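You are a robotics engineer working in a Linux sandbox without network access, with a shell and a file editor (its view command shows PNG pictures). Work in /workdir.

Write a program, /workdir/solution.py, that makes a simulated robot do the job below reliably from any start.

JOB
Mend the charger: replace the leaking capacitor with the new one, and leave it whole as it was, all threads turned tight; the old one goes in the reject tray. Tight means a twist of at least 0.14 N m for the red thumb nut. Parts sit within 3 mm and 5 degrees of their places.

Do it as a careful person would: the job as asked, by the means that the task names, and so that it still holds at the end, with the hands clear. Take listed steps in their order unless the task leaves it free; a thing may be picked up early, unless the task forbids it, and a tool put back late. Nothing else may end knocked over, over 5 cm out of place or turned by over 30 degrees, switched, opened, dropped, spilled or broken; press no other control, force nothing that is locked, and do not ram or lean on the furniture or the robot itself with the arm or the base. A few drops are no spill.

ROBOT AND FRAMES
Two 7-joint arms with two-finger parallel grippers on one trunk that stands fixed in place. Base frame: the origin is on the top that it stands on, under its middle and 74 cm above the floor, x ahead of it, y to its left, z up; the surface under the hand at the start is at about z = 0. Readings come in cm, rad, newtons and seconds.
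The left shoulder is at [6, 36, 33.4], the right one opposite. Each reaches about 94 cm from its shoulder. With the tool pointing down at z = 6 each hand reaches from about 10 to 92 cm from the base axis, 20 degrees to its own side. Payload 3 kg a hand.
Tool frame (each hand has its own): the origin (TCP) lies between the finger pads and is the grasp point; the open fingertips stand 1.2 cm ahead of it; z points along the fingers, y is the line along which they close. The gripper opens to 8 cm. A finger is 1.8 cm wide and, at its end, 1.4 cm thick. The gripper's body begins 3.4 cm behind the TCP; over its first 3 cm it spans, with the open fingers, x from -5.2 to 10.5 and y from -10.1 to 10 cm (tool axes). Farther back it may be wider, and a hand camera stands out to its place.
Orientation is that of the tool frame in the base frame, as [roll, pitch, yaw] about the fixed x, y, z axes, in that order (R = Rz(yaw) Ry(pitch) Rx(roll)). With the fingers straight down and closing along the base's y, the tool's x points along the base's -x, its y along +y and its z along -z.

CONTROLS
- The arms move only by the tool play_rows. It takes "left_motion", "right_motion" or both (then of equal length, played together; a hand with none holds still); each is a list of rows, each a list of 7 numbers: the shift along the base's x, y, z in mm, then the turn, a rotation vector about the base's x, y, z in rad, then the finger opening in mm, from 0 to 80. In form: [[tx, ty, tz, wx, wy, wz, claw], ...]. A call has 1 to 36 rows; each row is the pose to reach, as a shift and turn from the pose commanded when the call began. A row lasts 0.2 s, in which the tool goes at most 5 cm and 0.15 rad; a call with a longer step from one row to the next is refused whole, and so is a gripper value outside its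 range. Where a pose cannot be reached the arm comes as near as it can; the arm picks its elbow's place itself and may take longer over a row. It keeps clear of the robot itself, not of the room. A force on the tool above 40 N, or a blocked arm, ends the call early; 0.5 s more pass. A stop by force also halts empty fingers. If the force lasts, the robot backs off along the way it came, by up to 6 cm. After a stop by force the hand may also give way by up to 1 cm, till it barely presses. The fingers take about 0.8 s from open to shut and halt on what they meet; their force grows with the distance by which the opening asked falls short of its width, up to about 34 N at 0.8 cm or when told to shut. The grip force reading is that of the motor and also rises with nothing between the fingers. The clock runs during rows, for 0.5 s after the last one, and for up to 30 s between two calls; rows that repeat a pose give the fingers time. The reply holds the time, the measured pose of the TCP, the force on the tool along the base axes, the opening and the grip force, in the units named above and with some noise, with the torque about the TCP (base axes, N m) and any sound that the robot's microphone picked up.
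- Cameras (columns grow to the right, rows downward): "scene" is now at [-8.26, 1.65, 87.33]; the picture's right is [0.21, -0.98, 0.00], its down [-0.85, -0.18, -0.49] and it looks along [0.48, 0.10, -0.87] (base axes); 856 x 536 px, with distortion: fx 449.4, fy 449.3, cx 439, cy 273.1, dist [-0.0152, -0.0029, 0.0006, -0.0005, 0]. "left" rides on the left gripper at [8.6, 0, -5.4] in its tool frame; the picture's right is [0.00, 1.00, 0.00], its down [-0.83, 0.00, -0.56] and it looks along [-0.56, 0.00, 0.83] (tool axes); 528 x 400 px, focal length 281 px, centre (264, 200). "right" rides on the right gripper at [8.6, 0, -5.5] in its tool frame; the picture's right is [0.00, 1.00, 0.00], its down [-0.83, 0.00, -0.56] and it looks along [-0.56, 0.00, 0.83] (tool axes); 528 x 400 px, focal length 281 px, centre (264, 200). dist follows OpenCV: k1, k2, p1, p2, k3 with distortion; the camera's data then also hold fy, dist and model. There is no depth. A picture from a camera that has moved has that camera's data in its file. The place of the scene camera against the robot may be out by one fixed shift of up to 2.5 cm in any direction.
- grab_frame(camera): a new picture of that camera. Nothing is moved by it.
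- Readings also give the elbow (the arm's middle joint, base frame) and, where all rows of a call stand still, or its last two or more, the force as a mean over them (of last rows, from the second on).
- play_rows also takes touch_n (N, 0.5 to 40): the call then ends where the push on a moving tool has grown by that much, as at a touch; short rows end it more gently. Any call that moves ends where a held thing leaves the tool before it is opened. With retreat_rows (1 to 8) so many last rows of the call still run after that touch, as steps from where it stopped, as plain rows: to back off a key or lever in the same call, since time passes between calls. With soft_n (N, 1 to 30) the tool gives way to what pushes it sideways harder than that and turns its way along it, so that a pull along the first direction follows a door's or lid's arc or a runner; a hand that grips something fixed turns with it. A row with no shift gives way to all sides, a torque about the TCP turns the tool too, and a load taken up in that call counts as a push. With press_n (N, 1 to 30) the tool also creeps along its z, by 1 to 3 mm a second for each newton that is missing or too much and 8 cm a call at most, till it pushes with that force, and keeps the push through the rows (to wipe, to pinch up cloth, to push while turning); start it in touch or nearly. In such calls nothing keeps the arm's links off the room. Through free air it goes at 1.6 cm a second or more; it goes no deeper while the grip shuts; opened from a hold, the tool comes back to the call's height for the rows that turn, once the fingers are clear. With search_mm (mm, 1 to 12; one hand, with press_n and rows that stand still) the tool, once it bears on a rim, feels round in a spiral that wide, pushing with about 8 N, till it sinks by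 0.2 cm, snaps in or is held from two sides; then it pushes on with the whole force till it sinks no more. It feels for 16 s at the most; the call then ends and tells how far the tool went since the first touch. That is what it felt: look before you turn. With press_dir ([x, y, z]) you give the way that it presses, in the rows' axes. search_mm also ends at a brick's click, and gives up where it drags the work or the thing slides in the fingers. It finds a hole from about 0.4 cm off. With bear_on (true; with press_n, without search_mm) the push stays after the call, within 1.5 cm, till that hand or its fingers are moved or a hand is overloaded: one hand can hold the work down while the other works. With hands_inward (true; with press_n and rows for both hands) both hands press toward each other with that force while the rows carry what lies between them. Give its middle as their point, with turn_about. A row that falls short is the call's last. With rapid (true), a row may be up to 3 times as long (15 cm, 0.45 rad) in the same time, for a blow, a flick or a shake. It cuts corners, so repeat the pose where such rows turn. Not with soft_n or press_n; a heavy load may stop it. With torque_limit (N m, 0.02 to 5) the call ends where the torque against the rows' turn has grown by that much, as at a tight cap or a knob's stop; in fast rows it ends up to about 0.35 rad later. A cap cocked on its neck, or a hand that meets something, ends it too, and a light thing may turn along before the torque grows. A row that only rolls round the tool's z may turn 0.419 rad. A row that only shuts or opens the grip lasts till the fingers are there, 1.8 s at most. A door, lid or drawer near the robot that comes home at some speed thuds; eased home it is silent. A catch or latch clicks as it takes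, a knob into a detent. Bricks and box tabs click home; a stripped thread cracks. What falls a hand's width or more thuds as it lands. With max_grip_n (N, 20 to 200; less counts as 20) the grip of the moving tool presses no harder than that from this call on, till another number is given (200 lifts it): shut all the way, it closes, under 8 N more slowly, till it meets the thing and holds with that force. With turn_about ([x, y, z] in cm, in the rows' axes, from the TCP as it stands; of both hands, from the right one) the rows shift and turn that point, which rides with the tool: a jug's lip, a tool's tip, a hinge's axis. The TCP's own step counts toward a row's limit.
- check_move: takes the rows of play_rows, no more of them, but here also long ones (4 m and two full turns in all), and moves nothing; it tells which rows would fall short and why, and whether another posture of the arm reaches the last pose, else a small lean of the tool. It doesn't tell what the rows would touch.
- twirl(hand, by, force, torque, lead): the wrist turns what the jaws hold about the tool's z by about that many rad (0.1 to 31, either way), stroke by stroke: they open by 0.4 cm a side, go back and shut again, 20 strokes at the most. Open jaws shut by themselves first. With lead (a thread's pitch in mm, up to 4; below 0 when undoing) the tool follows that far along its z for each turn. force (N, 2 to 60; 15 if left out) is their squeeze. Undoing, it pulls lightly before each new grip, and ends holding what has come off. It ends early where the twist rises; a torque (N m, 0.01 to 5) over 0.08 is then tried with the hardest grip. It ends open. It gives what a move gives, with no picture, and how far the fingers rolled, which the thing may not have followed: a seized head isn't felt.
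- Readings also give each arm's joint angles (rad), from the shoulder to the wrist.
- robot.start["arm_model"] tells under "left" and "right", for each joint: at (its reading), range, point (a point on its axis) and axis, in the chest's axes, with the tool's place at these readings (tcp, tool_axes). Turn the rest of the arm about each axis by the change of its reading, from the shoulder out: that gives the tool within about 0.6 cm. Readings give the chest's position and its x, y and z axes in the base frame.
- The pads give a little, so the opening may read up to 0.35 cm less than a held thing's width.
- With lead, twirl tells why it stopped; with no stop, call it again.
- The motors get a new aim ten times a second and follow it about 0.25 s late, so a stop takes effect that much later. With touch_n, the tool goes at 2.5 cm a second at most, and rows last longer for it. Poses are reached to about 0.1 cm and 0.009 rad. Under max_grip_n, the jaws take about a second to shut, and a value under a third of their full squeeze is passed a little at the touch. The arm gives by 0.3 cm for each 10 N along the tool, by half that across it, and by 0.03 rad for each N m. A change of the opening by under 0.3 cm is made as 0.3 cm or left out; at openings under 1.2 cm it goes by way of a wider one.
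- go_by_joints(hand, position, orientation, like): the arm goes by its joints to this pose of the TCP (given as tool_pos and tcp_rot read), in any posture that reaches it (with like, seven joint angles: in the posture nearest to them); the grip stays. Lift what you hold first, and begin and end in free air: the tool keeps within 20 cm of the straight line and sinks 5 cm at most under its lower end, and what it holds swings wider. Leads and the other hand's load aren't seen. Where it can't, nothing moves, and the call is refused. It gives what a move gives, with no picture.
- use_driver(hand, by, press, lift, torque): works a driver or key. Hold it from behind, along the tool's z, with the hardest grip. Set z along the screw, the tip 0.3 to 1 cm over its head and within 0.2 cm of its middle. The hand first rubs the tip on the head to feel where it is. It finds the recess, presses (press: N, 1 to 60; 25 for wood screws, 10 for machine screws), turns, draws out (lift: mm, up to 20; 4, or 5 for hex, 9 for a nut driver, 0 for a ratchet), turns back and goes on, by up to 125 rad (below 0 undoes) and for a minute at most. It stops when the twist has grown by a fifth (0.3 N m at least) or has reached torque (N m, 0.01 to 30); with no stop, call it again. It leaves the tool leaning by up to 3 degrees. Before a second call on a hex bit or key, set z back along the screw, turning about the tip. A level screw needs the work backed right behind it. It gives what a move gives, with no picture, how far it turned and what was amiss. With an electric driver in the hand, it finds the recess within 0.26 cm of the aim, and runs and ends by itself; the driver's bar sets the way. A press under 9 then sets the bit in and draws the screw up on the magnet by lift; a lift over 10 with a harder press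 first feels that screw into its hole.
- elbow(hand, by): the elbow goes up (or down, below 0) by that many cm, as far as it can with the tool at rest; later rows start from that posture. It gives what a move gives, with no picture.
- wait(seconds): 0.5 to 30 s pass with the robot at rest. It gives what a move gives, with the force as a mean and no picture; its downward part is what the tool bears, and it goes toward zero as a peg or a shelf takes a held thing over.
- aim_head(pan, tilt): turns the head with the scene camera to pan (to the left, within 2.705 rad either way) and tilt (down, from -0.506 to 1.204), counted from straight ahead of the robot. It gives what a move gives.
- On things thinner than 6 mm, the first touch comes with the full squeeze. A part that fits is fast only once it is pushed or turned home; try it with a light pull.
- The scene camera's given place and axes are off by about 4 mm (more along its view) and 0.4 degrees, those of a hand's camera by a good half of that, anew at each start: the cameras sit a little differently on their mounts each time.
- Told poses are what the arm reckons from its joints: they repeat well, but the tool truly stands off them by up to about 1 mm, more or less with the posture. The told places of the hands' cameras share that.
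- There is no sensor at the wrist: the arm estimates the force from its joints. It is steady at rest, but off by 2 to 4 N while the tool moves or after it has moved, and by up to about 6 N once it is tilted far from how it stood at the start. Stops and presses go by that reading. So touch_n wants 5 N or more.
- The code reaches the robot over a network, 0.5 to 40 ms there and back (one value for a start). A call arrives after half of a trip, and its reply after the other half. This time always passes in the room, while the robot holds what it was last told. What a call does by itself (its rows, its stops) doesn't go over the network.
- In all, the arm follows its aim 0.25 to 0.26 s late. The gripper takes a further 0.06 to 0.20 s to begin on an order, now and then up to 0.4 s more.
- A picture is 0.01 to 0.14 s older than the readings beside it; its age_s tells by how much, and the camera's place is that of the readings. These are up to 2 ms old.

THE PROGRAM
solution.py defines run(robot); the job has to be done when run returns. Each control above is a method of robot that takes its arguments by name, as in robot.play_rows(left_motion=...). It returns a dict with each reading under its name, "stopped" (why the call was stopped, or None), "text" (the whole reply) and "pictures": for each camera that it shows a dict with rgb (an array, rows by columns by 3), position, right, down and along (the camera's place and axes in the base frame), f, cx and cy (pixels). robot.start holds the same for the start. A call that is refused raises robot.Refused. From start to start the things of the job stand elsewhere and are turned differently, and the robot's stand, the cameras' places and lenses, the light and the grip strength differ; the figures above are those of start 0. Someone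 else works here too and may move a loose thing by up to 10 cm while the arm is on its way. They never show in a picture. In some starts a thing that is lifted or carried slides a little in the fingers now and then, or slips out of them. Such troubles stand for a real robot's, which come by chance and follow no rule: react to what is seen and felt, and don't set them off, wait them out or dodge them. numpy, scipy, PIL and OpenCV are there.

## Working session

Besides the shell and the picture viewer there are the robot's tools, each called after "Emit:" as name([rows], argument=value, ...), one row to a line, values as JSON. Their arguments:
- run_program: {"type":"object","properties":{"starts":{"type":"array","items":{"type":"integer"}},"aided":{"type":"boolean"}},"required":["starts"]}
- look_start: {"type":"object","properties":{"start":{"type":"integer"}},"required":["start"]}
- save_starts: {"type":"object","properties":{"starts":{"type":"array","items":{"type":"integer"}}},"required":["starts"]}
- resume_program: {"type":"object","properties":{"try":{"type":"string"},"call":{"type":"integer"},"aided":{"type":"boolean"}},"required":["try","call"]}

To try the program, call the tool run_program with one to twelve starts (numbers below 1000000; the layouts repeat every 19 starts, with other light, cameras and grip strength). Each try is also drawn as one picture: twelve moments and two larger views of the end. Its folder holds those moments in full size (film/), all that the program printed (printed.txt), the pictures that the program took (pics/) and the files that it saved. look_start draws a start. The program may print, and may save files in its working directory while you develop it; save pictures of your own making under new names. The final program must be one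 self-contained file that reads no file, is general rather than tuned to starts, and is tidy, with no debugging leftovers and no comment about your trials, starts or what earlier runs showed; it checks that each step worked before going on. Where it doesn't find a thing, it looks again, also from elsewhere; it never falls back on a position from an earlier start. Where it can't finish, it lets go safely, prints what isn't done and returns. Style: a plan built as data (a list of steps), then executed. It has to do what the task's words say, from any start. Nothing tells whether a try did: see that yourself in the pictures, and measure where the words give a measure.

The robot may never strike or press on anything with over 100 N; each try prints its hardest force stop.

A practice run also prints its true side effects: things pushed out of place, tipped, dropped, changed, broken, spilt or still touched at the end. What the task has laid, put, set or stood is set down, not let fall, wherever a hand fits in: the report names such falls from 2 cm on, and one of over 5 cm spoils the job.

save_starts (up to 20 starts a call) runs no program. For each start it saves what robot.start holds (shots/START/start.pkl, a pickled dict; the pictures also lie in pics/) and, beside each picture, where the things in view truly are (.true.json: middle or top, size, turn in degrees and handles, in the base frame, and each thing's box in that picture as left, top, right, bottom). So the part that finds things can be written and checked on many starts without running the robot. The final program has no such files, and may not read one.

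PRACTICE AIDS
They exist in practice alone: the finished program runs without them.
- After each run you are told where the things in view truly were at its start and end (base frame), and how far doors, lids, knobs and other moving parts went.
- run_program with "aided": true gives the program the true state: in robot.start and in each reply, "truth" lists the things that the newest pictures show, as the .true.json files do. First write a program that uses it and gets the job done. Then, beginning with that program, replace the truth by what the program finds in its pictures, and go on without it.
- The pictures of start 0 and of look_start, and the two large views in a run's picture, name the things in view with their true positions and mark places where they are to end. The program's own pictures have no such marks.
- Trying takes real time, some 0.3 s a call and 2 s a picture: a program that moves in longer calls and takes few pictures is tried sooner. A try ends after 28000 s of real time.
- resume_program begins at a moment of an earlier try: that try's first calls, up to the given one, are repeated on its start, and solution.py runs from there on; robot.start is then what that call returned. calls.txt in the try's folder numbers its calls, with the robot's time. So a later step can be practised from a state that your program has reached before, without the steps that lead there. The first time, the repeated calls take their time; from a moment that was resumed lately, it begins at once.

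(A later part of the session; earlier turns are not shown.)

```bash
cd /workdir; sed -n 250,620p src/f_work.py
```

```text
        pose = self.confirm(part, arm.look())
        tool, part.offset = pose @ inverse(part.pose) @ tool, pose
        self.close_on(arm, part, tool, width)
        part.missed.clear()
        self.take(arm, part)
        self.lift(part)
        return use

    def lift(self, part):
        """Raise a held part straight up, feeling its way as long as it may be on the studs.

        A nut is unscrewed as it rises, or the mouth of its thread would hold it back.
        """
        arm, charger = part.carrier, self.bench.charger
        rise = STUD_TOP + 0.5 - part.pose[2, 3]
        if part.kind in (OLD_CAPACITOR, NEW_CAPACITOR):
            arm.move(raised(arm.pose, 1.5), stride=0.4)
        elif 0 < rise < 6 and math.dist(part.middle[:2], charger.pose[:2, 3]) < 8:
            room = np.clip(arm.roll_at(arm.pose) + ROLL, 0, 0.9)
            twist, stride = (-room, 0.1) if part.kind is NUT else (0.0, 0.4)
            if arm.move(raised(arm.pose, rise) @ turn(z=twist), stride=stride, touch=2 * TOUCH):
                self.release(part, charger)
                part.offset = part.seat
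                raise Trouble(f"the {part.name} is stuck")
        arm.move(raised(arm.pose, 2.0))

    def lower(self, part, target, onto=None):
        """Bring a held part down on what lies under the target pose; it may have slid in the fingers.

        If it touches early at place after place, it has swung in the fingers and hangs that much lower.
        """
        arm, goal = part.carrier, target @ inverse(part.offset)
        part.missed.append(goal)
        self.hover(arm, goal, part)
        if onto:
            self.confirm(onto, self.look(arm))
        if arm.move(raised(goal, 2.0), stride=0.6, touch=TOUCH + 2):
            if len(part.missed) < 3:
                raise Trouble(f"something lies where the {part.name} was to go")
        elif not arm.move(raised(goal, -1.3), stride=0.15, touch=TOUCH):
            raise Trouble(f"the {part.name} met nothing to stand on")

    def free_places(self, part, rest):
        """Level frames from which a part that rests so can be fetched, each with its cost, the cheapest first.

        For want of room on the mat, the board goes on the guard.
        """
        kind, charger, guard = part.kind, self.bench.charger, self.bench.parts["guard"]
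        for_hand, for_part = self.bench.room_for(part)
        arm, yaw = (self.left, 0.0) if is_passed_over(kind, rest) else (self.right, AHEAD)
        tool, area = proper_grasp(kind, rest), footprint(kind, rest)
        hand = hand_points(tool, kind.width + PLAY)
        near = place_of(charger.pose @ shift(-12, 8) if part.parking is None else part.parking)
        free = (for_part == 0) & (GRID[..., 0] > 11) & (GRID[..., 0] < charger.pose[0, 3] + 11)
        spots = np.pad(GRID[::2, ::2][free[::2, ::2]], ((0, 0), (0, 1)))
        cramped = sum(np.maximum(room - np.linalg.norm(spots[:, :2] - centre, axis=1), 0)
                      for centre, room in (((0, 0), 19), (arm.shoulder[:2], NEAREST + 2.5)))
        places = []
        for angle in np.radians(range(-90, 91, 15)):
            costs = 0.3 * abs(angle) + 0.15 * cramped + 0.03 * np.linalg.norm(spots - near, axis=1) + sum(
                crowding(relief, spots[:, None] + carry(turn(z=yaw + angle), points))
                for relief, points in ((for_hand, hand), (for_part, area)))
            places += [(cost, level(*spot, yaw + angle)) for cost, spot in zip(costs, spots) if cost < 60]
        if kind is BOARD and guard.is_loose and max(tilt_of(rest), tilt_of(guard.pose)) < deg(3):
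            on_guard = raised(guard.pose, length_of(GUARD))
            places.append((1.5 + crowding(for_hand, carry(on_guard, hand)), on_guard))
        return cheapest_first(sorted(places, key=lambda pair: pair[0]), lambda place: 1.5 * arm.strain(place @ tool))

    def choose_place(self, part, pose, rest):
        """The best place where a held part can be let go in this pose."""
        arm, relief, tool = part.carrier, grown(self.bench.relief(), -1), pose @ inverse(part.offset)

        def toll(place):
            goal = place @ tool
            known_bad = part.misgiving(goal) + 25 * sum(math.dist(place[:2, 3], spot) < 2 for spot in part.shunned)
            return 2 * arm.strain(goal) + awkwardness(arm, goal, arm.opening + SQUEEZE, relief) + known_bad

        for _, place in itertools.islice(cheapest_first(self.free_places(part, rest), toll), 60):
            if self.can_reach(arm, place @ tool):
                return place
        raise Trouble(f"there is no room for the {part.name}")

    def set_down(self, part):
        """Put a held part on a free place, upright if it will stand, and see how it has come to rest."""
        arm, (pose, rest) = part.carrier, landing(part.kind, part.offset)
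        place = self.choose_place(part, pose, rest)
        self.lower(part, place @ pose, onto=self.bench.parts["guard"] if place[2, 3] > 1 else None)
        self.release(part, None)
        part.offset = place @ rest
        if not self.bench.follow(part, arm.look()):
            self.find(part)

    def get_hold_of(self, part):
        """Get a part into either hand, from wherever it is."""
        if part.carrier is self.bench.charger:
            self.detach(part)
        elif part.carrier is None:
            self.pick_up(part)

    def fetch(self, part):
        """Get a loose part into the right hand, held as it is needed for fitting."""
        for detour in (10, 40, 40, 40):
            use = self.pick_up(part, detour)
            if use is MOVE:
                part.shunned.append(part.middle[:2])
            if use is PASS:
                self.pass_over(part)
            if use is FIT or (use is PASS and part.kind.is_round):
                return
            self.set_down(part)
        raise Trouble(f"the {part.name} cannot be taken the right way")

    def pass_over(self, part):
        """Give a part that the left hand holds crosswise or upside down to the right hand, top first."""
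        left, right = self.left, self.right
        left.fly(HAND_OVER if part.kind.is_round else TURN_OVER)
        if part.kind is NEW_CAPACITOR:
            self.gauge_blades(part)
        along = -part.pose[:3, 2]
        across = unit(np.cross(along, left.pose[:3, 2]))
        facing = part.pose @ shift(z=length_of(part.kind) - 0.35)
        facing[:3, :3] = np.array([np.cross(across, along), across, along]).T
        skew = yaw_of(FLIP @ inverse(facing) @ part.pose)
        rolls = np.radians(range(-35, 36, 5) if part.kind is NEW_CAPACITOR else [0])
        misfits = np.abs(np.abs(wrap(skew + rolls, math.pi)) - SKEW) + np.abs(rolls) / 2
        grasp = facing @ turn(z=rolls[misfits.argmin()])
        right.grip(part.kind.width + PLAY)
        right.move(grasp @ shift(z=-10), grasp @ shift(z=-3))
        self.close_on(right, part, grasp, part.kind.width)
        self.take(right, part)
        left.load = None
        left.grip(left.gap + PLAY)
        left.move(left.pose @ shift(1.0, 0, -1.5), stride=1.0)
        if part.kind is NEW_CAPACITOR:
            self.gauge_blades(part)
        self.part_hands()
        self.call_on(right)

    def part_hands(self):
        """Draw the empty hand away if the two have met."""
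        if apart(self.left.pose, self.right.pose)[0] < 8:
            arm, way = (self.left, shift(4.0, 0, -4.0)) if self.right.load else (self.right, shift(z=-10.0))
            arm.move(arm.pose @ way, stride=1.5)

    def recover(self):
        """Free the hands after a trouble, and note a part that has left the fingers."""
        for arm in (self.right, self.left):
            if arm.has_lost_load():
                arm.load.lose()
                arm.load.missed, arm.load = [], None
            if arm.load is None and arm.opening < arm.gap - 0.3:
                arm.grip(min(arm.gap + PLAY, 8.0))
            if arm.pose[2, 3] < TRAVEL - 1 and arm.load:
                self.lift(arm.load)
        self.part_hands()

    def give_up(self):
        """Put down whatever is in the hands, and take them away."""
        self.recover()
        for arm in (self.right, self.left):
            if arm.load:
                self.set_down(arm.load)
        self.stand_back()

    # ------------------------------------------------------------ steps

    def survey(self):
        """Find the charger, the tray and the new capacitor, and see where the mat is bare."""
        views = [self.look_from(self.right, lookout) for lookout in LOOKOUTS[:4]]
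        for thing in (self.bench.charger, self.bench.tray, self.bench.parts["new capacitor"]):
            fits = (found for view in views for found in self.bench.sightings(thing, [view]))
            thing.offset = next((found.pose for found in fits if found.support > 0.5), None)
            if thing.offset is None:
                self.search(thing)

    def calibrate_right(self):
        """Learn how the right camera sits on its mount, by viewing the charger from all round."""
        charger = self.bench.charger
        if charger.offset is None:
            self.search(charger)
        x, y, _ = place_of(charger.pose)
        poses = [level(x, y, 0, deg(yaw)) @ camera_at(-back, 0, z, 0) for yaw, back, z in CALIBRATION]
        views = [self.look_from(self.right, pose) for pose in poses if not self.right.strain(pose)]
        patches = shape_of(charger, self.bench.riders(charger))
        found = fit(patches, charger.pose, views, ON_BENCH, mount_slack=MOUNTED, reaches=(20, 10, 5, 3, 2))
        if found.support < 0.7:
            charger.offset = None
            raise Trouble("the views of the charger do not agree")
        charger.offset, self.right.mount = found.pose, found.mount

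    def calibrate_left(self):
        """Learn the same of the left camera, by viewing the charger where the right one has found it."""
        charger = self.bench.charger
        self.find(charger)
        offered = (view for back in (10.0, 14.0, 6.0) for view in self.views_of(charger.middle, back, self.left))
        views = list(itertools.islice(offered, 3))
        patches = shape_of(charger, self.bench.riders(charger))
        found = views and fit(patches, charger.pose, views, MEASURED, mount_slack=MOUNTED, reaches=(20, 10, 5, 3, 2))
        if not found or found.support < 0.55:
            raise Trouble("the left camera does not see the charger")
        self.left.mount = found.mount

    def share_out_the_mat(self):
        """Keep places free for the parts that will have to be put down; the board takes what is left."""
        self.call_on(self.right)
        for name in ("guard", "new capacitor", "first nut", "second nut", "first sleeve", "second sleeve"):
            part = self.bench.parts[name]
            rest = part.kind.rests[0]
            poses = (place @ rest for cost, place in self.free_places(part, rest) if cost < 15)
            part.parking = next((pose for pose in itertools.islice(poses, 30)
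                                 if is_lying(pose) or self.right.can_reach(proper_grasp(part.kind, pose))), None)

    def unscrew(self, part, grasp):
        """Turn a nut till it comes off its thread or will turn no more, and keep hold of it."""
        arm = self.right
        for _ in range(6):
            reply = arm.twirl(-31, lead=-LEAD)
            if reply["stopped"]:
                part.offset = raised(part.seat, THREAD)
                if "still held" not in reply["text"]:
                    arm.grip(part.kind.width + PLAY)
                    self.close_on(arm, part, raised(grasp, THREAD), part.kind.width)
                return
            arm.settle(at_height(grasp, min(arm.pose[2, 3], grasp[2, 3] + THREAD)))
        raise Trouble(f"the {part.name} does not come off")

    def detach(self, part):
        """Take a part off the charger."""
        arm, charger = self.right, self.bench.charger
        self.find(charger)
        grasp = part.pose @ shift(z=part.kind.grip) @ FLIP
        arm.grip(part.kind.width + PLAY)
        arm.fly(at_height(grasp, STUD_TOP + 3))
        self.check_charger(arm.look())
        self.close_on(arm, part, grasp, part.kind.width)
        if part.kind is NUT:
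            self.unscrew(part, grasp)
        self.take(arm, part)
        self.lift(part)
        arm.fly(at_height(grasp, TRAVEL))

    def check_charger(self, view):
        charger = self.bench.charger
        if apart(charger.pose, self.confirm(charger, view))[0] > 0.5:
            raise Trouble("the charger has moved")

    def take_off(self, name):
        """Take a part off the charger and put it on the mat; a small one that has gone astray can wait."""
        part = self.bench.parts[name]
        try:
            self.get_hold_of(part)
        except Astray as trouble:
            if part.carrier is not None or not part.kind.is_round:
                raise
            print(f"For now {trouble}.")
        else:
            self.set_down(part)

    def gather(self):
        """Fetch from the bare charger, or from wherever else, the parts that went astray."""
        for part in self.bench.parts.values():
            if part.kind in (NUT, SLEEVE) and not (part.is_loose and lowest(part.kind, part.pose) < 0.5):
                self.get_hold_of(part)
                self.set_down(part)

    def is_tray_filled(self):
        """Whether something shows in the tray."""
        view = self.find(self.bench.tray)
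        mouth = view.cover([carry(self.bench.tray.pose, box(5.0, 4.0, (2.8, 2.8)))]) & ~view.hidden
        return (mouth & ~view.mask("red") & ~view.mask("orange")).sum() > 0.035 * mouth.sum()

    def place_in_tray(self, part):
        """The pose in which a held capacitor lies on the floor of the tray, or leans on it ready to lie down."""
        arm, tray, relief = part.carrier, self.bench.tray, self.bench.relief()
        yaws = sorted(np.arange(4) * math.pi / 2 + yaw_of(tray.pose), key=lambda yaw: abs(wrap(yaw - AHEAD)))
        poses = [grounded(part.kind, lean @ part.offset) for lean in LEANS]
        poses = [shift(*-pose[:2, 3] - 1.5 * unit(pose[:2, 2])) @ pose for pose in poses if abs(pose[2, 2]) < 0.95]
        targets = [level(*tray.pose[:2, 3], 0.5, yaw) @ pose for yaw in yaws for pose in poses[:4]]
        for target in sorted(targets, key=lambda target: awkwardness(
                arm, target @ inverse(part.offset), arm.opening + SQUEEZE, relief)):
            if self.can_reach(arm, target @ inverse(part.offset)):
                return target
        raise Trouble("the hand does not get to the tray")

    def discard(self, name):
        """Pull the old capacitor and lay it in the tray."""
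        part, tray = self.bench.parts[name], self.bench.tray
        if self.is_tray_filled() and part.carrier is None:
            return
        self.get_hold_of(part)
        self.lower(part, self.place_in_tray(part), onto=tray)
        self.release(part, None)
        part.lose()
        if not self.is_tray_filled():
            raise Trouble(f"the {name} is not in the tray")

    def line_up(self, part):
        """Bring a part just over its studs or its socket, and tell the tool pose that seats it."""
        arm, charger = self.right, self.bench.charger
        if part.carrier is not None:
            self.get_hold_of(part)
            self.set_down(part)
        self.find(charger)
        self.fetch(part)
        spin = yaw_of(FLIP @ part.offset)
        part.offset = part.offset @ turn(z=(wrap(spin, part.kind.period) if part.kind.period else 0.0) - spin)
        seat = charger.pose @ part.seat
        arm.fly(at_height(seat, STUD_TOP + 2.0) @ inverse(part.offset))
        self.check_charger(self.gauge(part))
        over = at_height(seat, ENTRY[part.kind] + 0.4) @ inverse(part.offset)
        if arm.move(raised(over, 0.3), stride=0.6, touch=TOUCH + 2):
            raise Trouble(f"the {part.name} met something on its way down")
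        arm.settle(over)
        return seat @ inverse(part.offset)

    def slide_home(self, part, goal):
        """Lower a part till it bears, and tell how far it then stands over its seat."""
        if not self.right.move(raised(goal, -1.0), stride=0.15, touch=TOUCH + 3):
            raise Trouble(f"the {part.name} met no seat")
        return part.pose[2, 3] - part.seat[2, 3]

    def thread_on(self, part, proud):
        """Slide a part down the studs till it stands no more than so much over its seat."""
        goal = self.line_up(part)
        if self.slide_home(part, goal) > proud:
            self.right.stand(press_n=8, search_mm=3)
            if self.slide_home(part, at_height(self.right.pose, goal[2, 3])) > proud:
                raise Trouble(f"the {part.name} does not go down")

    def leave_fitted(self, part):
        self.release(part, self.bench.charger)
        part.offset, part.parking = part.seat, None

    def put_back(self, name):
        """Put a part onto the studs."""
        part = self.bench.parts[name]
        self.thread_on(part, proud=0.3)
        self.leave_fitted(part)

    def plug_in(self, name):
        """Push the new capacitor into the socket till it snaps in."""
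        part, arm = self.bench.parts[name], self.right
        self.slide_home(part, self.line_up(part))
        if not any("snap" in arm.stand(press_n=force, search_mm=3)["text"] for force in (20, 28)):
            raise Trouble(f"the {name} does not snap into the socket")
        self.leave_fitted(part)

    def screw_on(self, name):
        """Put a nut on its stud, run it down and turn it tight."""
        part, arm, charger = self.bench.parts[name], self.right, self.bench.charger
        self.thread_on(part, proud=0.8)
        seated = charger.pose @ part.seat @ shift(z=part.kind.grip) @ FLIP
        height = part.pose[2, 3] + part.kind.grip - 0.1
        part.carrier, part.offset, part.parking, arm.load = charger, part.seat, None, None
        arm.grip(part.kind.width + PLAY)
        rolled = 0.0
        for _ in range(7):
            arm.settle(at_height(seated, max(height, seated[2, 3])))
            reply = arm.twirl(31, lead=LEAD, torque=SNUG)
            rolled, height = rolled + abs(reply["fingers rolled"]), arm.pose[2, 3]
            if "twist" in reply["text"] and rolled > 25:
                arm.settle(seated)
                if arm.wring() >= TIGHT:
                    arm.move(raised(arm.pose, 3.0))
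                    return
        raise Trouble(f"the {name} does not get tight")

    def stand_back(self):
        """Take both hands away."""
        for arm in (self.right, self.left):
            arm.retire()
```

```bash
cd /workdir; cat src/d_parts.py src/e_find.py
```

```text
# ---------------------------------------------------------------- the parts

def box(x, y, z):
    """The corners of a box with these ranges; a single number is a half width."""
    ranges = [(-span, span) if np.isscalar(span) else span for span in (x, y, z)]
    return np.unique(np.array(list(itertools.product(*ranges)), float), axis=0)


def drum(radius, *heights, x=0.0):
    """The corners of an upright cylinder, or with one height of a disc."""
    angles = np.linspace(0, 2 * math.pi, 40, endpoint=False)
    return np.array([(x + radius * math.cos(a), radius * math.sin(a), z) for z in heights for a in angles])


def fingers(gap):
    """The solids of both fingers in the tool frame."""
    half = gap / 2
    tip = box(1.0, (half + 0.3, half + 1.7), (-1.6, 1.3))
    link = np.vstack([box(1.1, (half + 0.6, half + 2.0), (-0.5, -0.5)),
                      box(1.8, (half + 2.0, half + 6.5), (-4.5, -4.5))])
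    return [solid * [1, side, 1] for solid in (tip, link) for side in (-1, 1)]


def lattice(xs, ys, *zs):
    return list(itertools.product(xs, ys, zs))


# Points on the hand in the tool frame: the undersides of its body, motor and camera, and its wrist.
HAND_BODY = np.array(
    lattice((-2.1, -1.0, 0, 1.0, 2.1), np.linspace(-10.2, 10.2, 19), -3.2)
    + lattice((-5.3, -4.3, -3.3), (-1.7, -0.8, 0, 0.8, 1.7), -4.3)
    + lattice(np.linspace(7.4, 11.4, 5), (-1.5, -0.7, 0, 0.7, 1.5), -4.7)
    + lattice((-2.1, 2.1), np.linspace(-9, 9, 7), -9.0)
    + list(drum(4.5, -14.0, -21.0)[::4]))
# Points on the side of the motor, which is underneath when the hand leans; no stud fits between them.
HAND_FLANK = np.array(
    lattice((-2.1,), np.linspace(-10.2, 10.2, 13), -5.2, -7.2)
    + lattice((-5.3,), (-1.7, 0, 1.7), -6.2, -8.1)
    + [point for point in drum(4.5, -10.5, -12.5, -16.0)[::2] if point[0] < -2])


def hand_points(tool, opening):
    """Points on the whole hand at a tool pose, with the fingers."""
    tips = [lattice((-0.9, 0, 0.9), (-opening / 2 - out, opening / 2 + out), z)
            for out, z in ((0.0, 1.2), (0.7, 1.2), (1.4, 1.2), (2.6, -1.0), (3.9, -2.2))]
    return carry(tool, np.vstack([HAND_BODY, *tips, *[HAND_FLANK] * int(tool[2, 0] > 0.3)]))


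# A part's frame has its origin in the middle of its foot, z up and x along its length. The
# charger's lies on the bench under the socket, with x along the line of the studs.
STUD, STUD_TOP, SOCKET_TOP = 5.8, 11.3, 2.45


# A place where the fingers can take a part, their gap on it, and whether they close along its length.
Pinch = namedtuple("Pinch", "spot width lengthwise", defaults=(False,))


@dataclass(eq=False)
class Kind:
    """The shape of a part and how it is handled."""

    patches: list
    mark: tuple             # the colour by which it is spotted, and the patch that has it
    period: float           # the turn about z after which it looks the same; 0 if any will do
    rests: list             # the poses in which it can lie on the bench, the one for parking it first
    pinches: tuple = ()     # the first is the one for taking it off and fitting it
    is_round: bool = False  # whether it is a cylinder, with its length along z
    upturned: tuple = ()    # the pinches of a flat part that lies upside down, the one at its end first

    @property
    def grip(self):
        return self.pinches[0].spot[2]

    @property
    def width(self):
        return self.pinches[0].width


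def on_its_side(radius, length):
    return shift(z=radius) @ turn(y=deg(90)) @ shift(z=-length / 2)


def upside_down(height):
    return shift(z=height) @ turn(x=math.pi)


def pads(z):
    return [Patch(drum(0.9, z, x=x), "beige", "green") for x in (-STUD, STUD)]


def round_pinches(width, heights, foot, top):
    """The pinches of a cylinder: across it at these heights, and from end to end."""
    return *(Pinch((0, 0, z), width) for z in heights), Pinch((0, 0, (foot + top) / 2), top - foot, True)


NUT = Kind(
    [Patch(drum(0.26, -0.02), "darker"), Patch(drum(0.7, -0.01), "any"), Patch(drum(0.71, 0, 0.45), "red"),
     Patch(drum(1.08, 0.45, 1.36), "red"), Patch(drum(0.26, 1.37), "darker")],
    ("red", 3), 0, [UPRIGHT, on_its_side(1.0, 1.36), shift(z=0.6) @ turn(y=deg(57)), upside_down(1.36)],
    round_pinches(2.1, (1.75, 0.9), 0, 1.36), is_round=True)
GUARD = Kind(
    [Patch(box(7.4, sides, (0, 1.6)), "steel blue") for sides in ((-2.74, -2.54), (2.54, 2.74))]
    + [Patch(box(7.4, 2.74, (1.45, 1.6)), "steel blue")],
    ("steel blue", 2), math.pi, [UPRIGHT, upside_down(1.6)],
    tuple(Pinch((x, 0, 1.65), 5.45) for x in (0, -2.5, 2.5, -5, 5)),
    upturned=tuple(Pinch((x, 0, 0.8), 5.45) for x in (5.5, 0, -5.5)))
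SLEEVE = Kind(
    [Patch(drum(0.75, 0, 3.2), "beige"), Patch(drum(0.285, 3.21), "darker")],
    ("beige", 0), 0, [UPRIGHT, on_its_side(0.75, 3.2)],
    round_pinches(1.43, (2.2, 3.3, 0.5), 0, 3.2), is_round=True)
SLEEVE_IN_SHADE = [SLEEVE.patches[0]._replace(colour="any"), SLEEVE.patches[1]]
BOARD = Kind(
    [*pads(-0.01), Patch(box(7.19, 2.39, (0, 0.16)), "green"), *pads(0.17),
     Patch(box((-3.79, -2.97), 1.32, (0.16, 1.16)), "red"), Patch(box(2.04, 1.49, (0.16, 2.41)), "darker")],
    ("green", 2), 2 * math.pi,
    [UPRIGHT, *(shift(z=2.22) @ turn(x=deg(roll)) for roll in (111, -111)), upside_down(2.41)],
    (Pinch((0, 0, 1.8), 2.95), Pinch((0, 0, 2.8), 4.08, True)),
    upturned=tuple(Pinch((x, 0, 0.1), 4.75) for x in (5.0, 0, -5.0)))
BLADES = [Patch(box(0.4, (y - 0.06, y + 0.06), (-0.7, 0)), "lighter") for y in (-0.6, 0.6)]
BLADE_TIPS = [Patch(box(0.44, (y - 0.07, y + 0.07), (-0.7, -0.69)), "lighter") for y in (-0.6, 0.6)]
BLADE_END = BLADE_TIPS + [Patch(drum(1.45, 0.5, 3.95)), Patch(drum(1.43, 0, 0.1), "any")]
BARREL = [Patch(drum(1.445, 0, 3.92), "any")]
CAPACITOR_RESTS = [on_its_side(1.5, 4.0), UPRIGHT, upside_down(3.95)]
CAPACITOR_PINCHES = round_pinches(2.87, (3.6, 2.0, 0.7), -0.7, 3.92)
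NEW_CAPACITOR = Kind(
    BLADES + [Patch(drum(1.46, 0, 3.92), "blue"), Patch(drum(1.0, 3.93), "lighter")],
    ("blue", 2), math.pi, CAPACITOR_RESTS, CAPACITOR_PINCHES, is_round=True)
OLD_CAPACITOR = Kind(
    [Patch(drum(1.45, 0, 3.95), "brown")],
    ("brown", 0), 0, CAPACITOR_RESTS, CAPACITOR_PINCHES, is_round=True)
TRAY = Kind([Patch(box(5.5, 4.5, (0, 2.8)), "orange", "mat")], ("orange", 0), math.pi, [UPRIGHT])
CHARGER = Kind(
    [Patch(box(8.45, (-10.14, 3.72), (0, 1.48)), "grey", "mat"),
     Patch(box(1.5, 1.5, (SOCKET_TOP, SOCKET_TOP)), "lighter"),
     Patch(box((-7.6, -5.4), (-9.2, -5.8), (1.5, 3.2))),
     Patch(box(2.4, (-9.9, -5.1), (2.5, 6.0))),
     Patch(box(3.9, (-8.7, -6.3), (1.5, 7.17))),
     Patch(box(2.47, (-8.31, -6.64), (7.18, 7.18)), "lighter")]
    + [Patch(drum(0.45, 1.5, 6.7, x=x)) for x in (-STUD, STUD)]
    + [Patch(drum(0.25, 6.7, STUD_TOP, x=x)) for x in (-STUD, STUD)],
    ("white", 5), 2 * math.pi, [UPRIGHT])

SKEW = deg(35)      # the hand's turn from the line of the studs that clears them at the socket
ASKANCE = deg(15)   # its turn at a stud that keeps it clear of the left arm's foot

# What the charger is made of, from the bottom up, and where each part sits on it.
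# A part that looks the same all round counts as turned the way that the hand takes it.
STACK = {
    "old capacitor": (OLD_CAPACITOR, level(0, 0, SOCKET_TOP, -SKEW)),
    "new capacitor": (NEW_CAPACITOR, shift(z=SOCKET_TOP)),
    "board": (BOARD, shift(z=6.7)),
    "first sleeve": (SLEEVE, level(-STUD, 0, 6.86, 0)),
    "second sleeve": (SLEEVE, level(STUD, 0, 6.86, ASKANCE)),
    "guard": (GUARD, shift(z=8.6)),
    "first nut": (NUT, level(-STUD, 0, 10.23, 0)),
    "second nut": (NUT, level(STUD, 0, 10.23, ASKANCE)),
}


def solids_of(kind, pose):
    return [carry(pose, patch.corners) for patch in kind.patches]


def middle_of(kind, pose):
    corners = np.vstack(solids_of(kind, pose))
    return (corners.min(axis=0) + corners.max(axis=0)) / 2


def lowest(kind, pose):
    return np.vstack(solids_of(kind, pose))[:, 2].min()


def length_of(kind):
    """The height of a part's top above its foot."""
    return max(patch.corners[:, 2].max() for patch in kind.patches)


def radius_of(kind):
    """How far a part that stands upright reaches out from its middle."""
    corners = np.vstack(solids_of(kind, UPRIGHT)) - middle_of(kind, UPRIGHT)
    return np.linalg.norm(corners[:, :2], axis=1).max()


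def is_lying(pose):
    return abs(pose[2, 2]) < 0.7


def heading_of(kind, pose):
    """The direction on the bench in which a part's length lies, or its x if it stands on end."""
    x, y, _ = pose[:3, 2 if kind.is_round and abs(pose[2, 2]) < 0.97 else 0]
    return math.atan2(y, x)


class Part:
    """A thing of the job and what is known of where it is.

    It rides on a carrier (the charger or an arm) or else lies on the bench. offset is its pose on
    the carrier or on the bench, and None while that is not known.
    """

    def __init__(self, name, kind, seat=None):
        self.name, self.kind, self.seat = name, kind, seat
        self.carrier, self.offset = None, None
        self.parking = None     # the pose on the bench that is kept free for it
        self.last_seen = None   # its pose when it was last lost from sight or from the fingers
        self.missed = []        # the tool poses that have failed to take it, or to put it down
        self.refusals = 0       # how often no grasp was found for it
        self.shunned = []       # the spots from which it could not be taken for fitting

    @property
    def pose(self):
        return self.offset if self.carrier is None else self.carrier.pose @ self.offset

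    @property
    def solids(self):
        return solids_of(self.kind, self.pose)

    @property
    def middle(self):
        return middle_of(self.kind, self.pose)

    @property
    def is_loose(self):
        """Whether it lies by itself at a known place."""
        return self.carrier is None and self.offset is not None

    def misgiving(self, tool):
        """The cost of a tool pose for being like those that have failed."""
        return 10 * sum(np.less(apart(tool, missed), (1.5, 0.3)).all() for missed in self.missed)

    def lose(self):
        self.last_seen, self.carrier, self.offset = self.pose, None, None

    def is_found_at(self, pose):
        """Note a new pose; a guard, which looks the same from both ends, is taken to have turned little."""
        turned = self.last_seen is not None and abs(wrap(yaw_of(pose) - yaw_of(self.last_seen))) > math.pi / 2
        self.offset = pose @ turn(z=math.pi) if turned and self.kind is GUARD else pose

    def rides_on(self, carrier, pose):
        self.carrier = carrier
        self.offset = pose if carrier is None else inverse(carrier.pose) @ pose


# ---------------------------------------------------------------- spotting parts

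ON_BENCH = (0.7, 0.7, 0, 0, 0, 0.15)
ANYWHERE = (0.7, 0.7, 0.7, 0.2, 0.2, 0.2)
BASES = (((0, 0), 5.0), ((6, 36), 11.5), ((6, -36), 11.5))
LOOK_ALIKE = {"brown": ("orange", None)}    # the tray, and the charger's brass and coil
CELL, CORNER = 0.5, np.array([-4.0, -40.0])
LEVELS = (0, 0.7, 1.4, 2.1, 3, 4, 5, 7, 10, 13)
GRID = CORNER + CELL * np.dstack(np.meshgrid(np.arange(140), np.arange(210), indexing="ij"))


def footing(pose):
    """The level frame at the origin of a pose."""
    return shift(*place_of(pose))


def blobs(view, colour):
    """The convex outlines of the patches of a colour."""
    mask = (view.mask(colour) & ~view.hidden).view(np.uint8)
    mask = cv2.morphologyEx(mask, cv2.MORPH_OPEN, np.ones((2, 2), np.uint8))
    contours, _ = cv2.findContours(mask, cv2.RETR_LIST, cv2.CHAIN_APPROX_SIMPLE)
    return [cv2.convexHull(contour)[:, 0].astype(np.float32) for contour in contours
            if cv2.contourArea(contour) > 40 and cv2.contourArea(contour, True) < 0]


def centroid(polygon):
    moments = cv2.moments(polygon)
    return np.array([moments["m10"], moments["m01"]]) / max(moments["m00"], 1e-6)


def guesses(view, kind, floors):
    """Rough poses in which a part would cover one of the blobs of its colour.

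    floors holds the levels that it may lie on, each with a mask of where that level is.
    """
    colour, index = kind.mark
    corners = kind.patches[index].corners

    def shape(pose):
        pixels = np.clip(view.project(carry(pose, corners)), 0, view.rgb.shape[1::-1])
        return pixels[hull_of(pixels)].astype(np.float32)

    def overlap(pose):
        common = cv2.intersectConvexConvex(blob, shape(pose))[0]
        return common / (cv2.contourArea(blob) + cv2.contourArea(shape(pose)) - common)

    for blob, rest, (floor, extent) in itertools.product(blobs(view, colour), kind.rests, floors):
        middle = carry(rest, corners).mean(axis=0)
        spot = view.at_level(centroid(blob), floor + middle[2])
        if not values_at(extent, spot, beyond=False):
            continue
        poses = [level(*spot, yaw) @ shift(*-middle) @ rest for yaw in np.arange(0, math.pi, deg(7.5))]
        if not 0.4 < cv2.contourArea(blob) / max(cv2.contourArea(shape(poses[0])), 1.0) < 2.5:
            continue
        poses = [max(poses, key=overlap)]
        for _ in range(3):
            poses.append(shift(*spot - view.at_level(centroid(shape(poses[-1])), spot[2])) @ poses[-1])
        pose = max(poses, key=overlap)
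        if overlap(pose) > 0.45:
            yield from lookalikes(kind, pose)


def lookalikes(kind, pose):
    """A pose and those with the same rough outline: turned end for end, or rolled over."""
    middle = middle_of(kind, pose)
    ends = [pose, shift(*middle) @ turn(z=math.pi) @ shift(*-middle) @ pose]
    if kind.is_round and is_lying(pose):
        return [end @ turn(z=deg(roll)) for end in ends for roll in range(0, 180 if kind.period else 1, 45)]
    return ends if kind.period > math.pi else ends[:1]


def shape_of(thing, riders):
    """The patches of a thing and of the parts that ride on it."""
    return thing.kind.patches + [patch._replace(corners=carry(part.offset, patch.corners))
                                 for part in riders for patch in part.kind.patches]


class Bench:
    """What is known of the bench: the things of the job, and where there is room."""

    def __init__(self):
        self.charger, self.tray = Part("charger", CHARGER), Part("reject tray", TRAY)
        self.parts = {name: Part(name, kind, seat) for name, (kind, seat) in STACK.items()}
        for part in self.parts.values():
            if part.kind is not NEW_CAPACITOR:
                part.carrier, part.offset = self.charger, part.seat
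        self.clear = np.zeros((len(LEVELS), *GRID.shape[:2]), bool)

    def riders(self, thing):
        return [part for part in self.parts.values() if part.carrier is thing]

    def placed(self):
        """The things whose places on the bench or the charger are known."""
        loose = [thing for thing in (self.charger, self.tray, *self.parts.values()) if thing.is_loose]
        return loose + (self.riders(self.charger) if self.charger.is_loose else [])

    def floors(self):
        """The levels that a part may have fallen on: the low parts of the bench, and the tops of things."""
        tops = [(solid[:, 2].max(), cells_under(solid, margin=2)) for thing in self.placed()
                if thing is not self.tray for solid in thing.solids]
        return [(0.0, self.relief() < 10)] + tops

    def fits(self, thing, poses, views, slack, reaches=(14, 8, 4, 2)):
        """Fits of a thing to the views from each of the poses, the best first; none sinks into the bench."""
        patches = shape_of(thing, self.riders(thing))
        fits = (fit(patches, pose, views, slack, footing(pose), reaches=reaches) for pose in poses)
        return sorted((found for found in fits if found.support and lowest(thing.kind, found.pose) > -0.3),
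                      key=lambda found: -found.merit)

    def without_doubles(self, thing, view):
        """A view without what other things show of the colour by which this one is spotted."""
        colours = LOOK_ALIKE.get(thing.kind.mark[0], thing.kind.mark[:1])
        return view.ignoring([carry(other.pose, patch.corners) for other in self.placed() if other is not thing
                              for patch in other.kind.patches if patch.colour in colours], margin=3)

    def bears(self, thing, pose):
        """Whether there is anything under a thing in this pose for it to lie on."""
        under = cells_under(np.vstack(solids_of(thing.kind, pose)), margin=1)
        return lowest(thing.kind, pose) < self.relief(without=thing)[under].max(initial=0) + 0.6

    def sightings(self, thing, views, near=None):
        """The fits of a thing wherever the views may show it, the likeliest first.

        A part that has been lost may lie on top of other things, or, less likely, lean against them.
        """
        views = [self.without_doubles(thing, view) for view in views]
        fallen = thing.seat is not None and thing.last_seen is not None
        floors = self.floors() if fallen else [(0.0, np.ones(GRID.shape[:2], bool))]
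        poses = [pose for view in views for pose in guesses(view, thing.kind, floors)
                 if near is None or math.dist(middle_of(thing.kind, pose)[:2], near[:2]) < 6]
        fits = self.fits(thing, poses, views, ON_BENCH)
        if fallen:
            leaning = self.fits(thing, [found.pose for found in fits[:6]], views, ANYWHERE)
            fits += [found._replace(merit=0.8 * found.merit) for found in leaning if self.bears(thing, found.pose)]
        return sorted(fits, key=lambda found: -found.merit)

    def follow(self, thing, view):
        """Tell whether a view shows a thing about where it is known to be, and note its exact pose."""
        moved = self.fits(thing, lookalikes(thing.kind, thing.pose), [view], ON_BENCH)
        unmoved = self.fits(thing, [thing.pose], [view], ON_BENCH, reaches=(4, 3, 2))
        found = max(moved + unmoved, key=lambda found: found.merit, default=Fit(thing.pose))
        if found.support > 0.6:
            thing.offset = found.pose
        return found.support > 0.6

    def follow_round(self, part, view):
        """Follow the loose parts beside a part, which may have been pushed along with it."""
        for other in self.parts.values():
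            if other.is_loose and 0 < math.dist(other.middle, part.middle) < 8 and not self.follow(other, view):
                fits = self.sightings(other, [view], near=other.middle)
                other.offset = fits[0].pose if fits and fits[0].support > 0.7 else other.offset

    def is_on_its_seat(self, part):
        """Whether a part that was lost has dropped back onto its studs."""
        x, y, z = part.middle - middle_of(part.kind, self.charger.pose @ part.seat)
        return part.kind in (NUT, SLEEVE) and math.hypot(x, y) < 0.5 and abs(z) < 1.5

    def note(self, view):
        """Note at each level where the view shows free air with the mat behind it."""
        bare = view.bare_mat()
        for clear, z in zip(self.clear, LEVELS):
            clear |= view.read(bare, view.project(np.dstack([GRID, np.full(GRID.shape[:2], z)])))

    def relief(self, without=None):
        """The height map, with the known things drawn in at their present places.

        Views from above cannot bound the height of narrow things such as leads; they count as low.
        """
        free = self.clear[:-1] & self.clear[1:]
        bounds = np.where(free.any(axis=0), np.take(LEVELS, free.argmax(axis=0)), 30.0)
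        heights = grown(np.maximum(grown(grown(bounds, -7), 7), np.minimum(bounds, 2.5)), 1)
        solids = [(thing, solid) for thing in self.placed() for solid in thing.solids]
        for _, solid in solids:
            heights[cells_under(solid, margin=3)] = 0
        for centre, radius in BASES:
            heights[np.linalg.norm(GRID - centre, axis=2) < radius] = 30
        return piled_up(heights, [solid for thing, solid in solids if thing is not without])

    def room_for(self, part):
        """Height maps for the hand that puts a part down and fetches it again, and for the part itself.

        They also hold the places that are kept free. Parts from higher up in the charger lie there
        all that time; those from lower down come and go meanwhile, and need room for the fingers.
        """
        for_hand = for_part = self.relief(without=part)
        for other in self.parts.values():
            for pose in (other.parking, other.offset if other.is_loose else None):
                if other is not part and pose is not None:
                    solids, lower_by = solids_of(other.kind, pose), part.seat[2, 3] - other.seat[2, 3]
                    for_hand = piled_up(for_hand, solids * int(lower_by <= 0))
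                    for_part = piled_up(for_part, solids + [finger_room(other.kind, pose)] * int(lower_by >= 0))
        return for_hand, for_part


def grown(layer, cells):
    """A map whose high parts have spread, or shrunk, by so many cells."""
    return (cv2.dilate if cells > 0 else cv2.erode)(layer, np.ones((2 * abs(cells) + 1,) * 2, np.uint8))


def cells_under(solid, margin):
    mask = np.zeros(GRID.shape[:2], np.uint8)
    cells = ((solid[hull_of(solid[:, :2]), :2] - CORNER) / CELL).round().astype(np.int32)
    cv2.fillConvexPoly(mask, cells[:, ::-1].copy(), 1)
    return grown(mask, margin) > 0


def piled_up(relief, solids):
    for solid in solids:
        relief = np.maximum(relief, cells_under(solid, margin=1) * (solid[:, 2].max() + 0.2))
    return relief


def values_at(layer, points, beyond):
    """What a map of the bench holds under the points."""
    cells = ((points[..., :2] - CORNER) / CELL).round().astype(int)
    inside = ((cells >= 0) & (cells < layer.shape)).all(axis=-1)
    return np.where(inside, layer[cells[..., 0] * inside, cells[..., 1] * inside], beyond)


def dips(relief, points):
    """How deep each point dips into a height map."""
    return np.maximum(values_at(relief, points, beyond=30) - np.maximum(points[..., 2], 0), 0)


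def crowding(relief, points):
    """The cost of a cloud of points, or of each of several, for coming near to the things in a height map."""
    return sum(weight * np.log1p(dips(grown(relief, cells), points).sum(axis=-1))
               for cells, weight in ((-1, 10.0), (0, 1.5), (1, 0.4), (3, 0.1)))
```

```bash
cd /workdir; cat dev/cl.py; cat dev/hook.py; ls runs | tail -30; cat dev/jl.py; cat dev/lg.sh
```

```text
import json,numpy as np,pickle,glob,re,sys
from scipy.spatial.transform import Rotation as Ro
np.set_printoptions(precision=1,suppress=True,linewidth=200)
M=pickle.load(open('/workdir/runs/072_start229/s00.pkl','rb'))['arm_model']['left']
def fk(q):
    T=np.eye(4); out=[]
    for a,p,ax,qq in zip(M['at'],M['point'],M['axis'],q):
        out.append((T@np.r_[p,1])[:3]+[0,0,33.4]); R=np.eye(4); R[:3,:3]=Ro.from_rotvec(np.array(ax)*(qq-a)).as_matrix(); R[:3,3]=p-R[:3,:3]@p; T=T@R
    return np.array(out+[(T@np.r_[M['tcp'],1])[:3]+[0,0,33.4]])
def clear(q,C=(26,15)):
    P=fk(q); line=np.linspace(P[3],P[4],12); return np.linalg.norm(np.maximum([C[0]-4,C[1]+30,68]-line,0),axis=1).min()
if __name__=='__main__':
  res=[]; HO=[]
  for f in sorted(glob.glob('/workdir/runs/*/joints.txt')):
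    if int(f.split('/')[3][:3])<int(sys.argv[1]) or not glob.glob(f[:-10]+'log.txt'): continue
    m=re.search(r'find charger \[ ?([0-9.]+) +([0-9.]+)',open(f[:-10]+'log.txt').read()); 
    if not m: continue
    C=round(float(m[1])),round(float(m[2])); best=(99,); ho=None
    for l in open(f):
        g=[np.array(x.split(),float) for x in re.findall(r'\[([^]]*)\]',l)]
        if len(g)<4 or g[2][0]<0: continue
        if ho is None and np.abs(g[2]-[38,0,28]).max()<1: ho=g[3]; HO.append((round(clear(ho),1),ho,f.split('/')[3],C,last))
        last=g[2],g[3]
        d=clear(g[3],C)
        if d<best[0]: best=(round(float(d),1),l.split()[0],g[2],g[3],C)
    res.append((best,f.split('/')[3]))
  res.sort(key=lambda r:r[0][0])
  for r in res[:14]: print(*r[0],r[1])
  HO.sort(key=lambda r:r[0]); print(len(HO))
  for h in HO[:12]+HO[12::8]: print(*h[:4],*h[4])

# ---- dev hook
import pickle as _pk, time as _time, sys as _sys, traceback as _tb, base64 as _b64
np.set_printoptions(precision=2, suppress=True, linewidth=170)
_N=[0]; _CALLS=[0]; _T={}
NAMES={'charger':'charger','reject tray':'reject tray','old capacitor':'leaking capacitor','new capacitor':'new capacitor','board':'regulator board','guard':'slotted guard','first sleeve':'spacer sleeve','second sleeve':'spacer sleeve','first nut':'red thumb nut','second nut':'red thumb nut'}
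def extra(r):
    std=('t:','left_','right_','chest','head pan','left joints','right joints')
    return ' | '.join(l for l in r['text'].split('\n') if l and not l.startswith(std))
_print=print
def log(*a):
    with open('log.txt','a') as f: _print('[%d %.0f]'%(_CALLS[0],_T.get('t',0)),*a,file=f)
def print(*a): log('***',*a); _print(_CALLS[0],*[str(x)[:150] for x in a])
_call=Station.call
def _dev_call(self,control,**k):
    r=_call(self,control,**k); _CALLS[0]+=1; _T['t']=self.readings['t']; _T['st']=self
    if control not in('grab_frame','check_move'): open('joints.txt','a').write('%d %s %s\n'%(_CALLS[0],control[:5],' '.join('%s %s'%(np.round(r[h+'_tool_pos']),np.round(r[h+'_joint angles'],1)) for h in('right','left'))))
    if control=='grab_frame': _T['truth']=r.get('truth')
    elif control!='check_move' and (r.get('stopped') or 'heard' in r['text'] or control=='twirl' or 'press_n' in k or 'out of reach' in r['text']):
        h=k.get('hand') or ('left' if 'left_motion' in k else 'right')
        log('  ',control,'z%.2f'%r[h+'_tool_pos'][2],'F',r[h+'_contact_force'],'gap',r[h+'_finger_gap'],extra(r).replace('the force on the tool changed by as much as was asked','TOUCH').split('; the commanded pose')[0][:300],'T%s'%r[h+'_torque'] if control=='twirl' else '')
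    return r
Station.call=_dev_call
_look=Arm.look
def _dev_look(self):
    v=_look(self); _N[0]+=1; f=_sys._getframe(1); pic=self.station.readings['pictures'][self.side]
    tag='/'.join(g.function for g in __import__('inspect').stack(0)[1:5])
    d=dict(pic={k:x for k,x in pic.items() if k!='rgb'},side=self.side,pose=self.pose,gap=self.gap,mount=self.mount.copy(),white=self.white,truth=_T.get('truth'),t=_T['t'],call=_CALLS[0],tag=tag,step=_T.get('step'),state=snap(_T['m']) if 'm' in _T else None,png=cv2.imencode('.png',pic['rgb'])[1])
    _pk.dump(d,open('v%03d.pkl'%_N[0],'wb'))
    return v
Arm.look=_dev_look
def err(part):
    if part.offset is None: return 'unknown'
    m=carry(part.pose,[0,-3.2,5.6]) if part.kind is CHARGER else part.middle
    ts=[t for t in _T.get('truth') or [] if t['name']==NAMES[part.name] and 'centre' in t]
    s='%s yaw%.1f tilt%.1f'%(m,math.degrees(yaw_of(part.pose)),math.degrees(math.acos(np.clip(part.pose[2,2],-1,1))))
    if ts:
        t=min(ts,key=lambda t:np.linalg.norm(m-t['centre'])); s+=' err%s true %s/%s'%(m-t['centre'],t['yaw'],t['tilt'])
    return s
def after(name,say):
    f=getattr(Mender,name)
    def g(self,*a,**k):
        r=f(self,*a,**k); log('  ',name,say(self,r,*a)); return r
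    setattr(Mender,name,g)
def holdof(p):
    h=FLIP@p.offset if abs(p.offset[2,2])>.5 else p.offset; return 'hold%s rot%s'%(place_of(p.offset),np.degrees(turn_of(h)).round(1))
after('find',lambda m,r,p:p.name+' '+err(p))
after('gauge',lambda m,r,p,*a:holdof(p)+' s%.2f '%_T['sup']+err(p))
after('examine',lambda m,r,p,spot,lo:'%s at %s %s '%(p.name,spot.round(),_T.get('sight'))+err(p))
_sight=Bench.sightings
def _ds(self,t,vs,near=None):
    t0=_time.process_time(); r=_sight(self,t,vs,near); _T['sight']=' '.join('s%.2f/m%.0f/t%.0f/z%.1f'%(f.support,f.merit,math.degrees(tilt_of(f.pose)),lowest(t.kind,f.pose)) for f in r[:3])+' n%d %.0fs'%(len(r),_time.process_time()-t0); return r
Bench.sightings=_ds
after('gauge_blades',lambda m,r,p:'%s hold%s spin%.1f '%(p.carrier.side,place_of(p.offset),math.degrees(yaw_of((FLIP if p.carrier is m.right else turn(y=deg(90)))@p.offset)))+err(p))
def tooltxt(t): return '%s yaw%.0f lean%.0f'%(place_of(t).round(1),math.degrees(yaw_of(t@FLIP)),math.degrees(math.asin(-(t@FLIP)[2,0])))
after('choose_grasp',lambda m,r,p,d:'%s %s w%.1f %s awk%.1f'%(r.arm.side,r.use,r.width,tooltxt(r.tool),awkwardness(r.arm,r.tool,r.width,m.bench.relief(without=p))))
after('choose_place',lambda m,r,p,pose,rest:'%s tilt%.0f rest%.0f'%(tooltxt(r@pose@inverse(p.offset)),math.degrees(tilt_of(pose)),math.degrees(tilt_of(rest))))
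after('place_in_tray',lambda m,r,p:tooltxt(r@inverse(p.offset)))
after('set_down',lambda m,r,p:'%s s%.2f '%(p.name,_T['sup'])+err(p))
after('take',lambda m,r,a,p:holdof(p)+' gap%.2f'%a.gap)
_wring=Arm.wring
def _dw(self):
    L=[]; mv=self.move
    def m2(*a,**k): mv(*a,**k); L.append('%.2f/%.2f'%(self.read('torque')[2],self.gap))
    self.move=m2
    try: r=_wring(self)
    finally: del self.move
    log('   wring %.2f'%r,' '.join(L[10:]),'idle %.2f'%np.mean([float(x.split('/')[0]) for x in L[:10]])); return r
Arm.wring=_dw
def things(m): return {'charger':m.bench.charger,'reject tray':m.bench.tray,**m.bench.parts}
_fit=fit
def fit(*a,**k):
    r=_fit(*a,**k); _T['sup']=r.support; return r
after('confirm',lambda m,r,p,v:'%s d%s dyaw%.1f s%.2f'%(p.name,place_of(r)-place_of(p.pose),math.degrees(yaw_of(r@inverse(p.pose))),_T['sup']))
after('slide_home',lambda m,r,p,g:'%s left %.2f F%s'%(p.name,r,m.right.read('contact_force')))
def snap(m,full=False):
    nm=lambda c:None if c is None else getattr(c,'side',None) or c.name
    return dict(things={k:(nm(p.carrier),p.offset) for k,p in things(m).items()},parking={k:p.parking for k,p in things(m).items()},last={k:p.last_seen for k,p in things(m).items()},heights=np.packbits(m.bench.clear) if full else None,arms={a.side:(a.mount,a.white,a.opening,nm(a.load)) for a in(m.left,m.right)})
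def set_heights(b,h): b.clear=np.unpackbits(h).reshape(b.clear.shape)>0 if h.ndim==1 else np.array([h<=z for z in LEVELS])
after('calibrate_left',lambda m,r:'s%.2f L%s R%s'%(_T['sup'],m.left.mount*[1,1,1,57,57,57],m.right.mount*[1,1,1,57,57,57]))
def restore(m,s):
    by={**things(m),'left':m.left,'right':m.right,None:None}
    for k,(c,o) in s['things'].items(): by[k].carrier,by[k].offset,by[k].parking=by[c],o,s['parking'][k]
    for k,(mo,w,op,l) in s['arms'].items(): a=by[k]; a.mount,a.white,a.opening,a.load=mo,w,op,by[l]
    for k,x in s.get('last',{}).items(): by[k].last_seen=x
    set_heights(m.bench,s['heights'])
def resumed(robot):
    S=min(_pk.loads(__import__('zlib').decompress(_b64.b64decode(STATE))),key=lambda S:abs(S['t']-robot.start['t'])); robot.start['arm_model']=S['arm_model']; m=_T['m']=Mender(robot); restore(m,S['state']); _CALLS[0]=S['call']
    for a in(m.left,m.right):
        if a.load is None or S['lost']: a.opening,a.load=min(a.gap,8),None
    if S['lost']: p=m.bench.parts[S['lost']]; p.carrier,p.offset,p.last_seen=None,None,(m.right.pose if not m.right.is_resting() else m.left.pose)@FLIP
    return m,S
_carry_out=carry_out
def carry_out(m,step):
    _T['m']=m; i=_T['step']=PLAN.index(step) if step in PLAN else 99
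    _pk.dump(dict(state=snap(m,True),call=_CALLS[0],arm_model=m.right.station.readings['arm_model']),open('s%02d.pkl'%i,'wb'))
    if i==4: log(str({n[:8]:p.parking is not None and (*place_of(p.parking)[:2].round().astype(int).tolist(),round(math.degrees(yaw_of(p.parking)))) for n,p in m.bench.parts.items()}))
    log('STEP',i,step.words,'j',m.right.read('joint angles')[[0,1,2,6]].round(1))
    return _carry_out(m,step)
def steps(m,a,b=None):
    for s in PLAN[a:b]:
        if not carry_out(m,s): return print('gave up')
_run=run
def guarded(f,*a):
    try: f(*a)
    except Exception as e: log(_tb.format_exc()); print('CRASH',repr(e)[:200],_tb.extract_tb(e.__traceback__)[-1][1:3])
def run(robot): guarded(_run,robot)
070_start213
070_start214
070_start215
070_start216
070_start217
070_start218
070_start219
070_start220
070_start221
070_start222
070_start223
071_start224
071_start225
071_start226
071_start227
071_start228
071_start229
071_start230
071_start231
071_start232
071_start233
071_start234
071_start235
072_start225
072_start228
072_start229
073_start229
074_start229
075_start229
076_start229
import sys,re,numpy as np
last=None
for l in open(sys.argv[1]+'/joints.txt'):
    n=int(l.split()[0])
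    if not int(sys.argv[2])<=n<=int(sys.argv[3]): continue
    g=[np.array(x.split(),float) for x in re.findall(r'\[([^\]]*)\]',l)]; k=2 if len(sys.argv)>4 else 0
    p,q=g[k],g[k+1]
    if last is None or np.abs(p-last[0]).max()>6 or np.abs(q-last[1]).max()>.35:
        print('%d%s (%d,%d,%d) %.1f %.1f %.1f|%.1f;'%(n,l.split()[1][0],*p,*q[:3],q[6]),end=' '); last=p,q
print()
#!/bin/bash
# lg.sh RUN from to : log lines by call number
awk -v a=$2 -v b=$3 '{n=substr($1,2)+0; if(n>=a&&n<=b) print}' /workdir/runs/$1/log.txt | sed -e 's/^\[\([0-9]*\) [0-9]*\] */\1 /' -e 's/  */ /g' -e 's/stopped in row [0-9]* ([a-z]* hand): //' -e 's/While trying to [^:]*: //' -e 's/ tilt0.0//' -e 's/out of reach, approached as far as the arm can/OOR/' | cut -c1-${4:-170}
```

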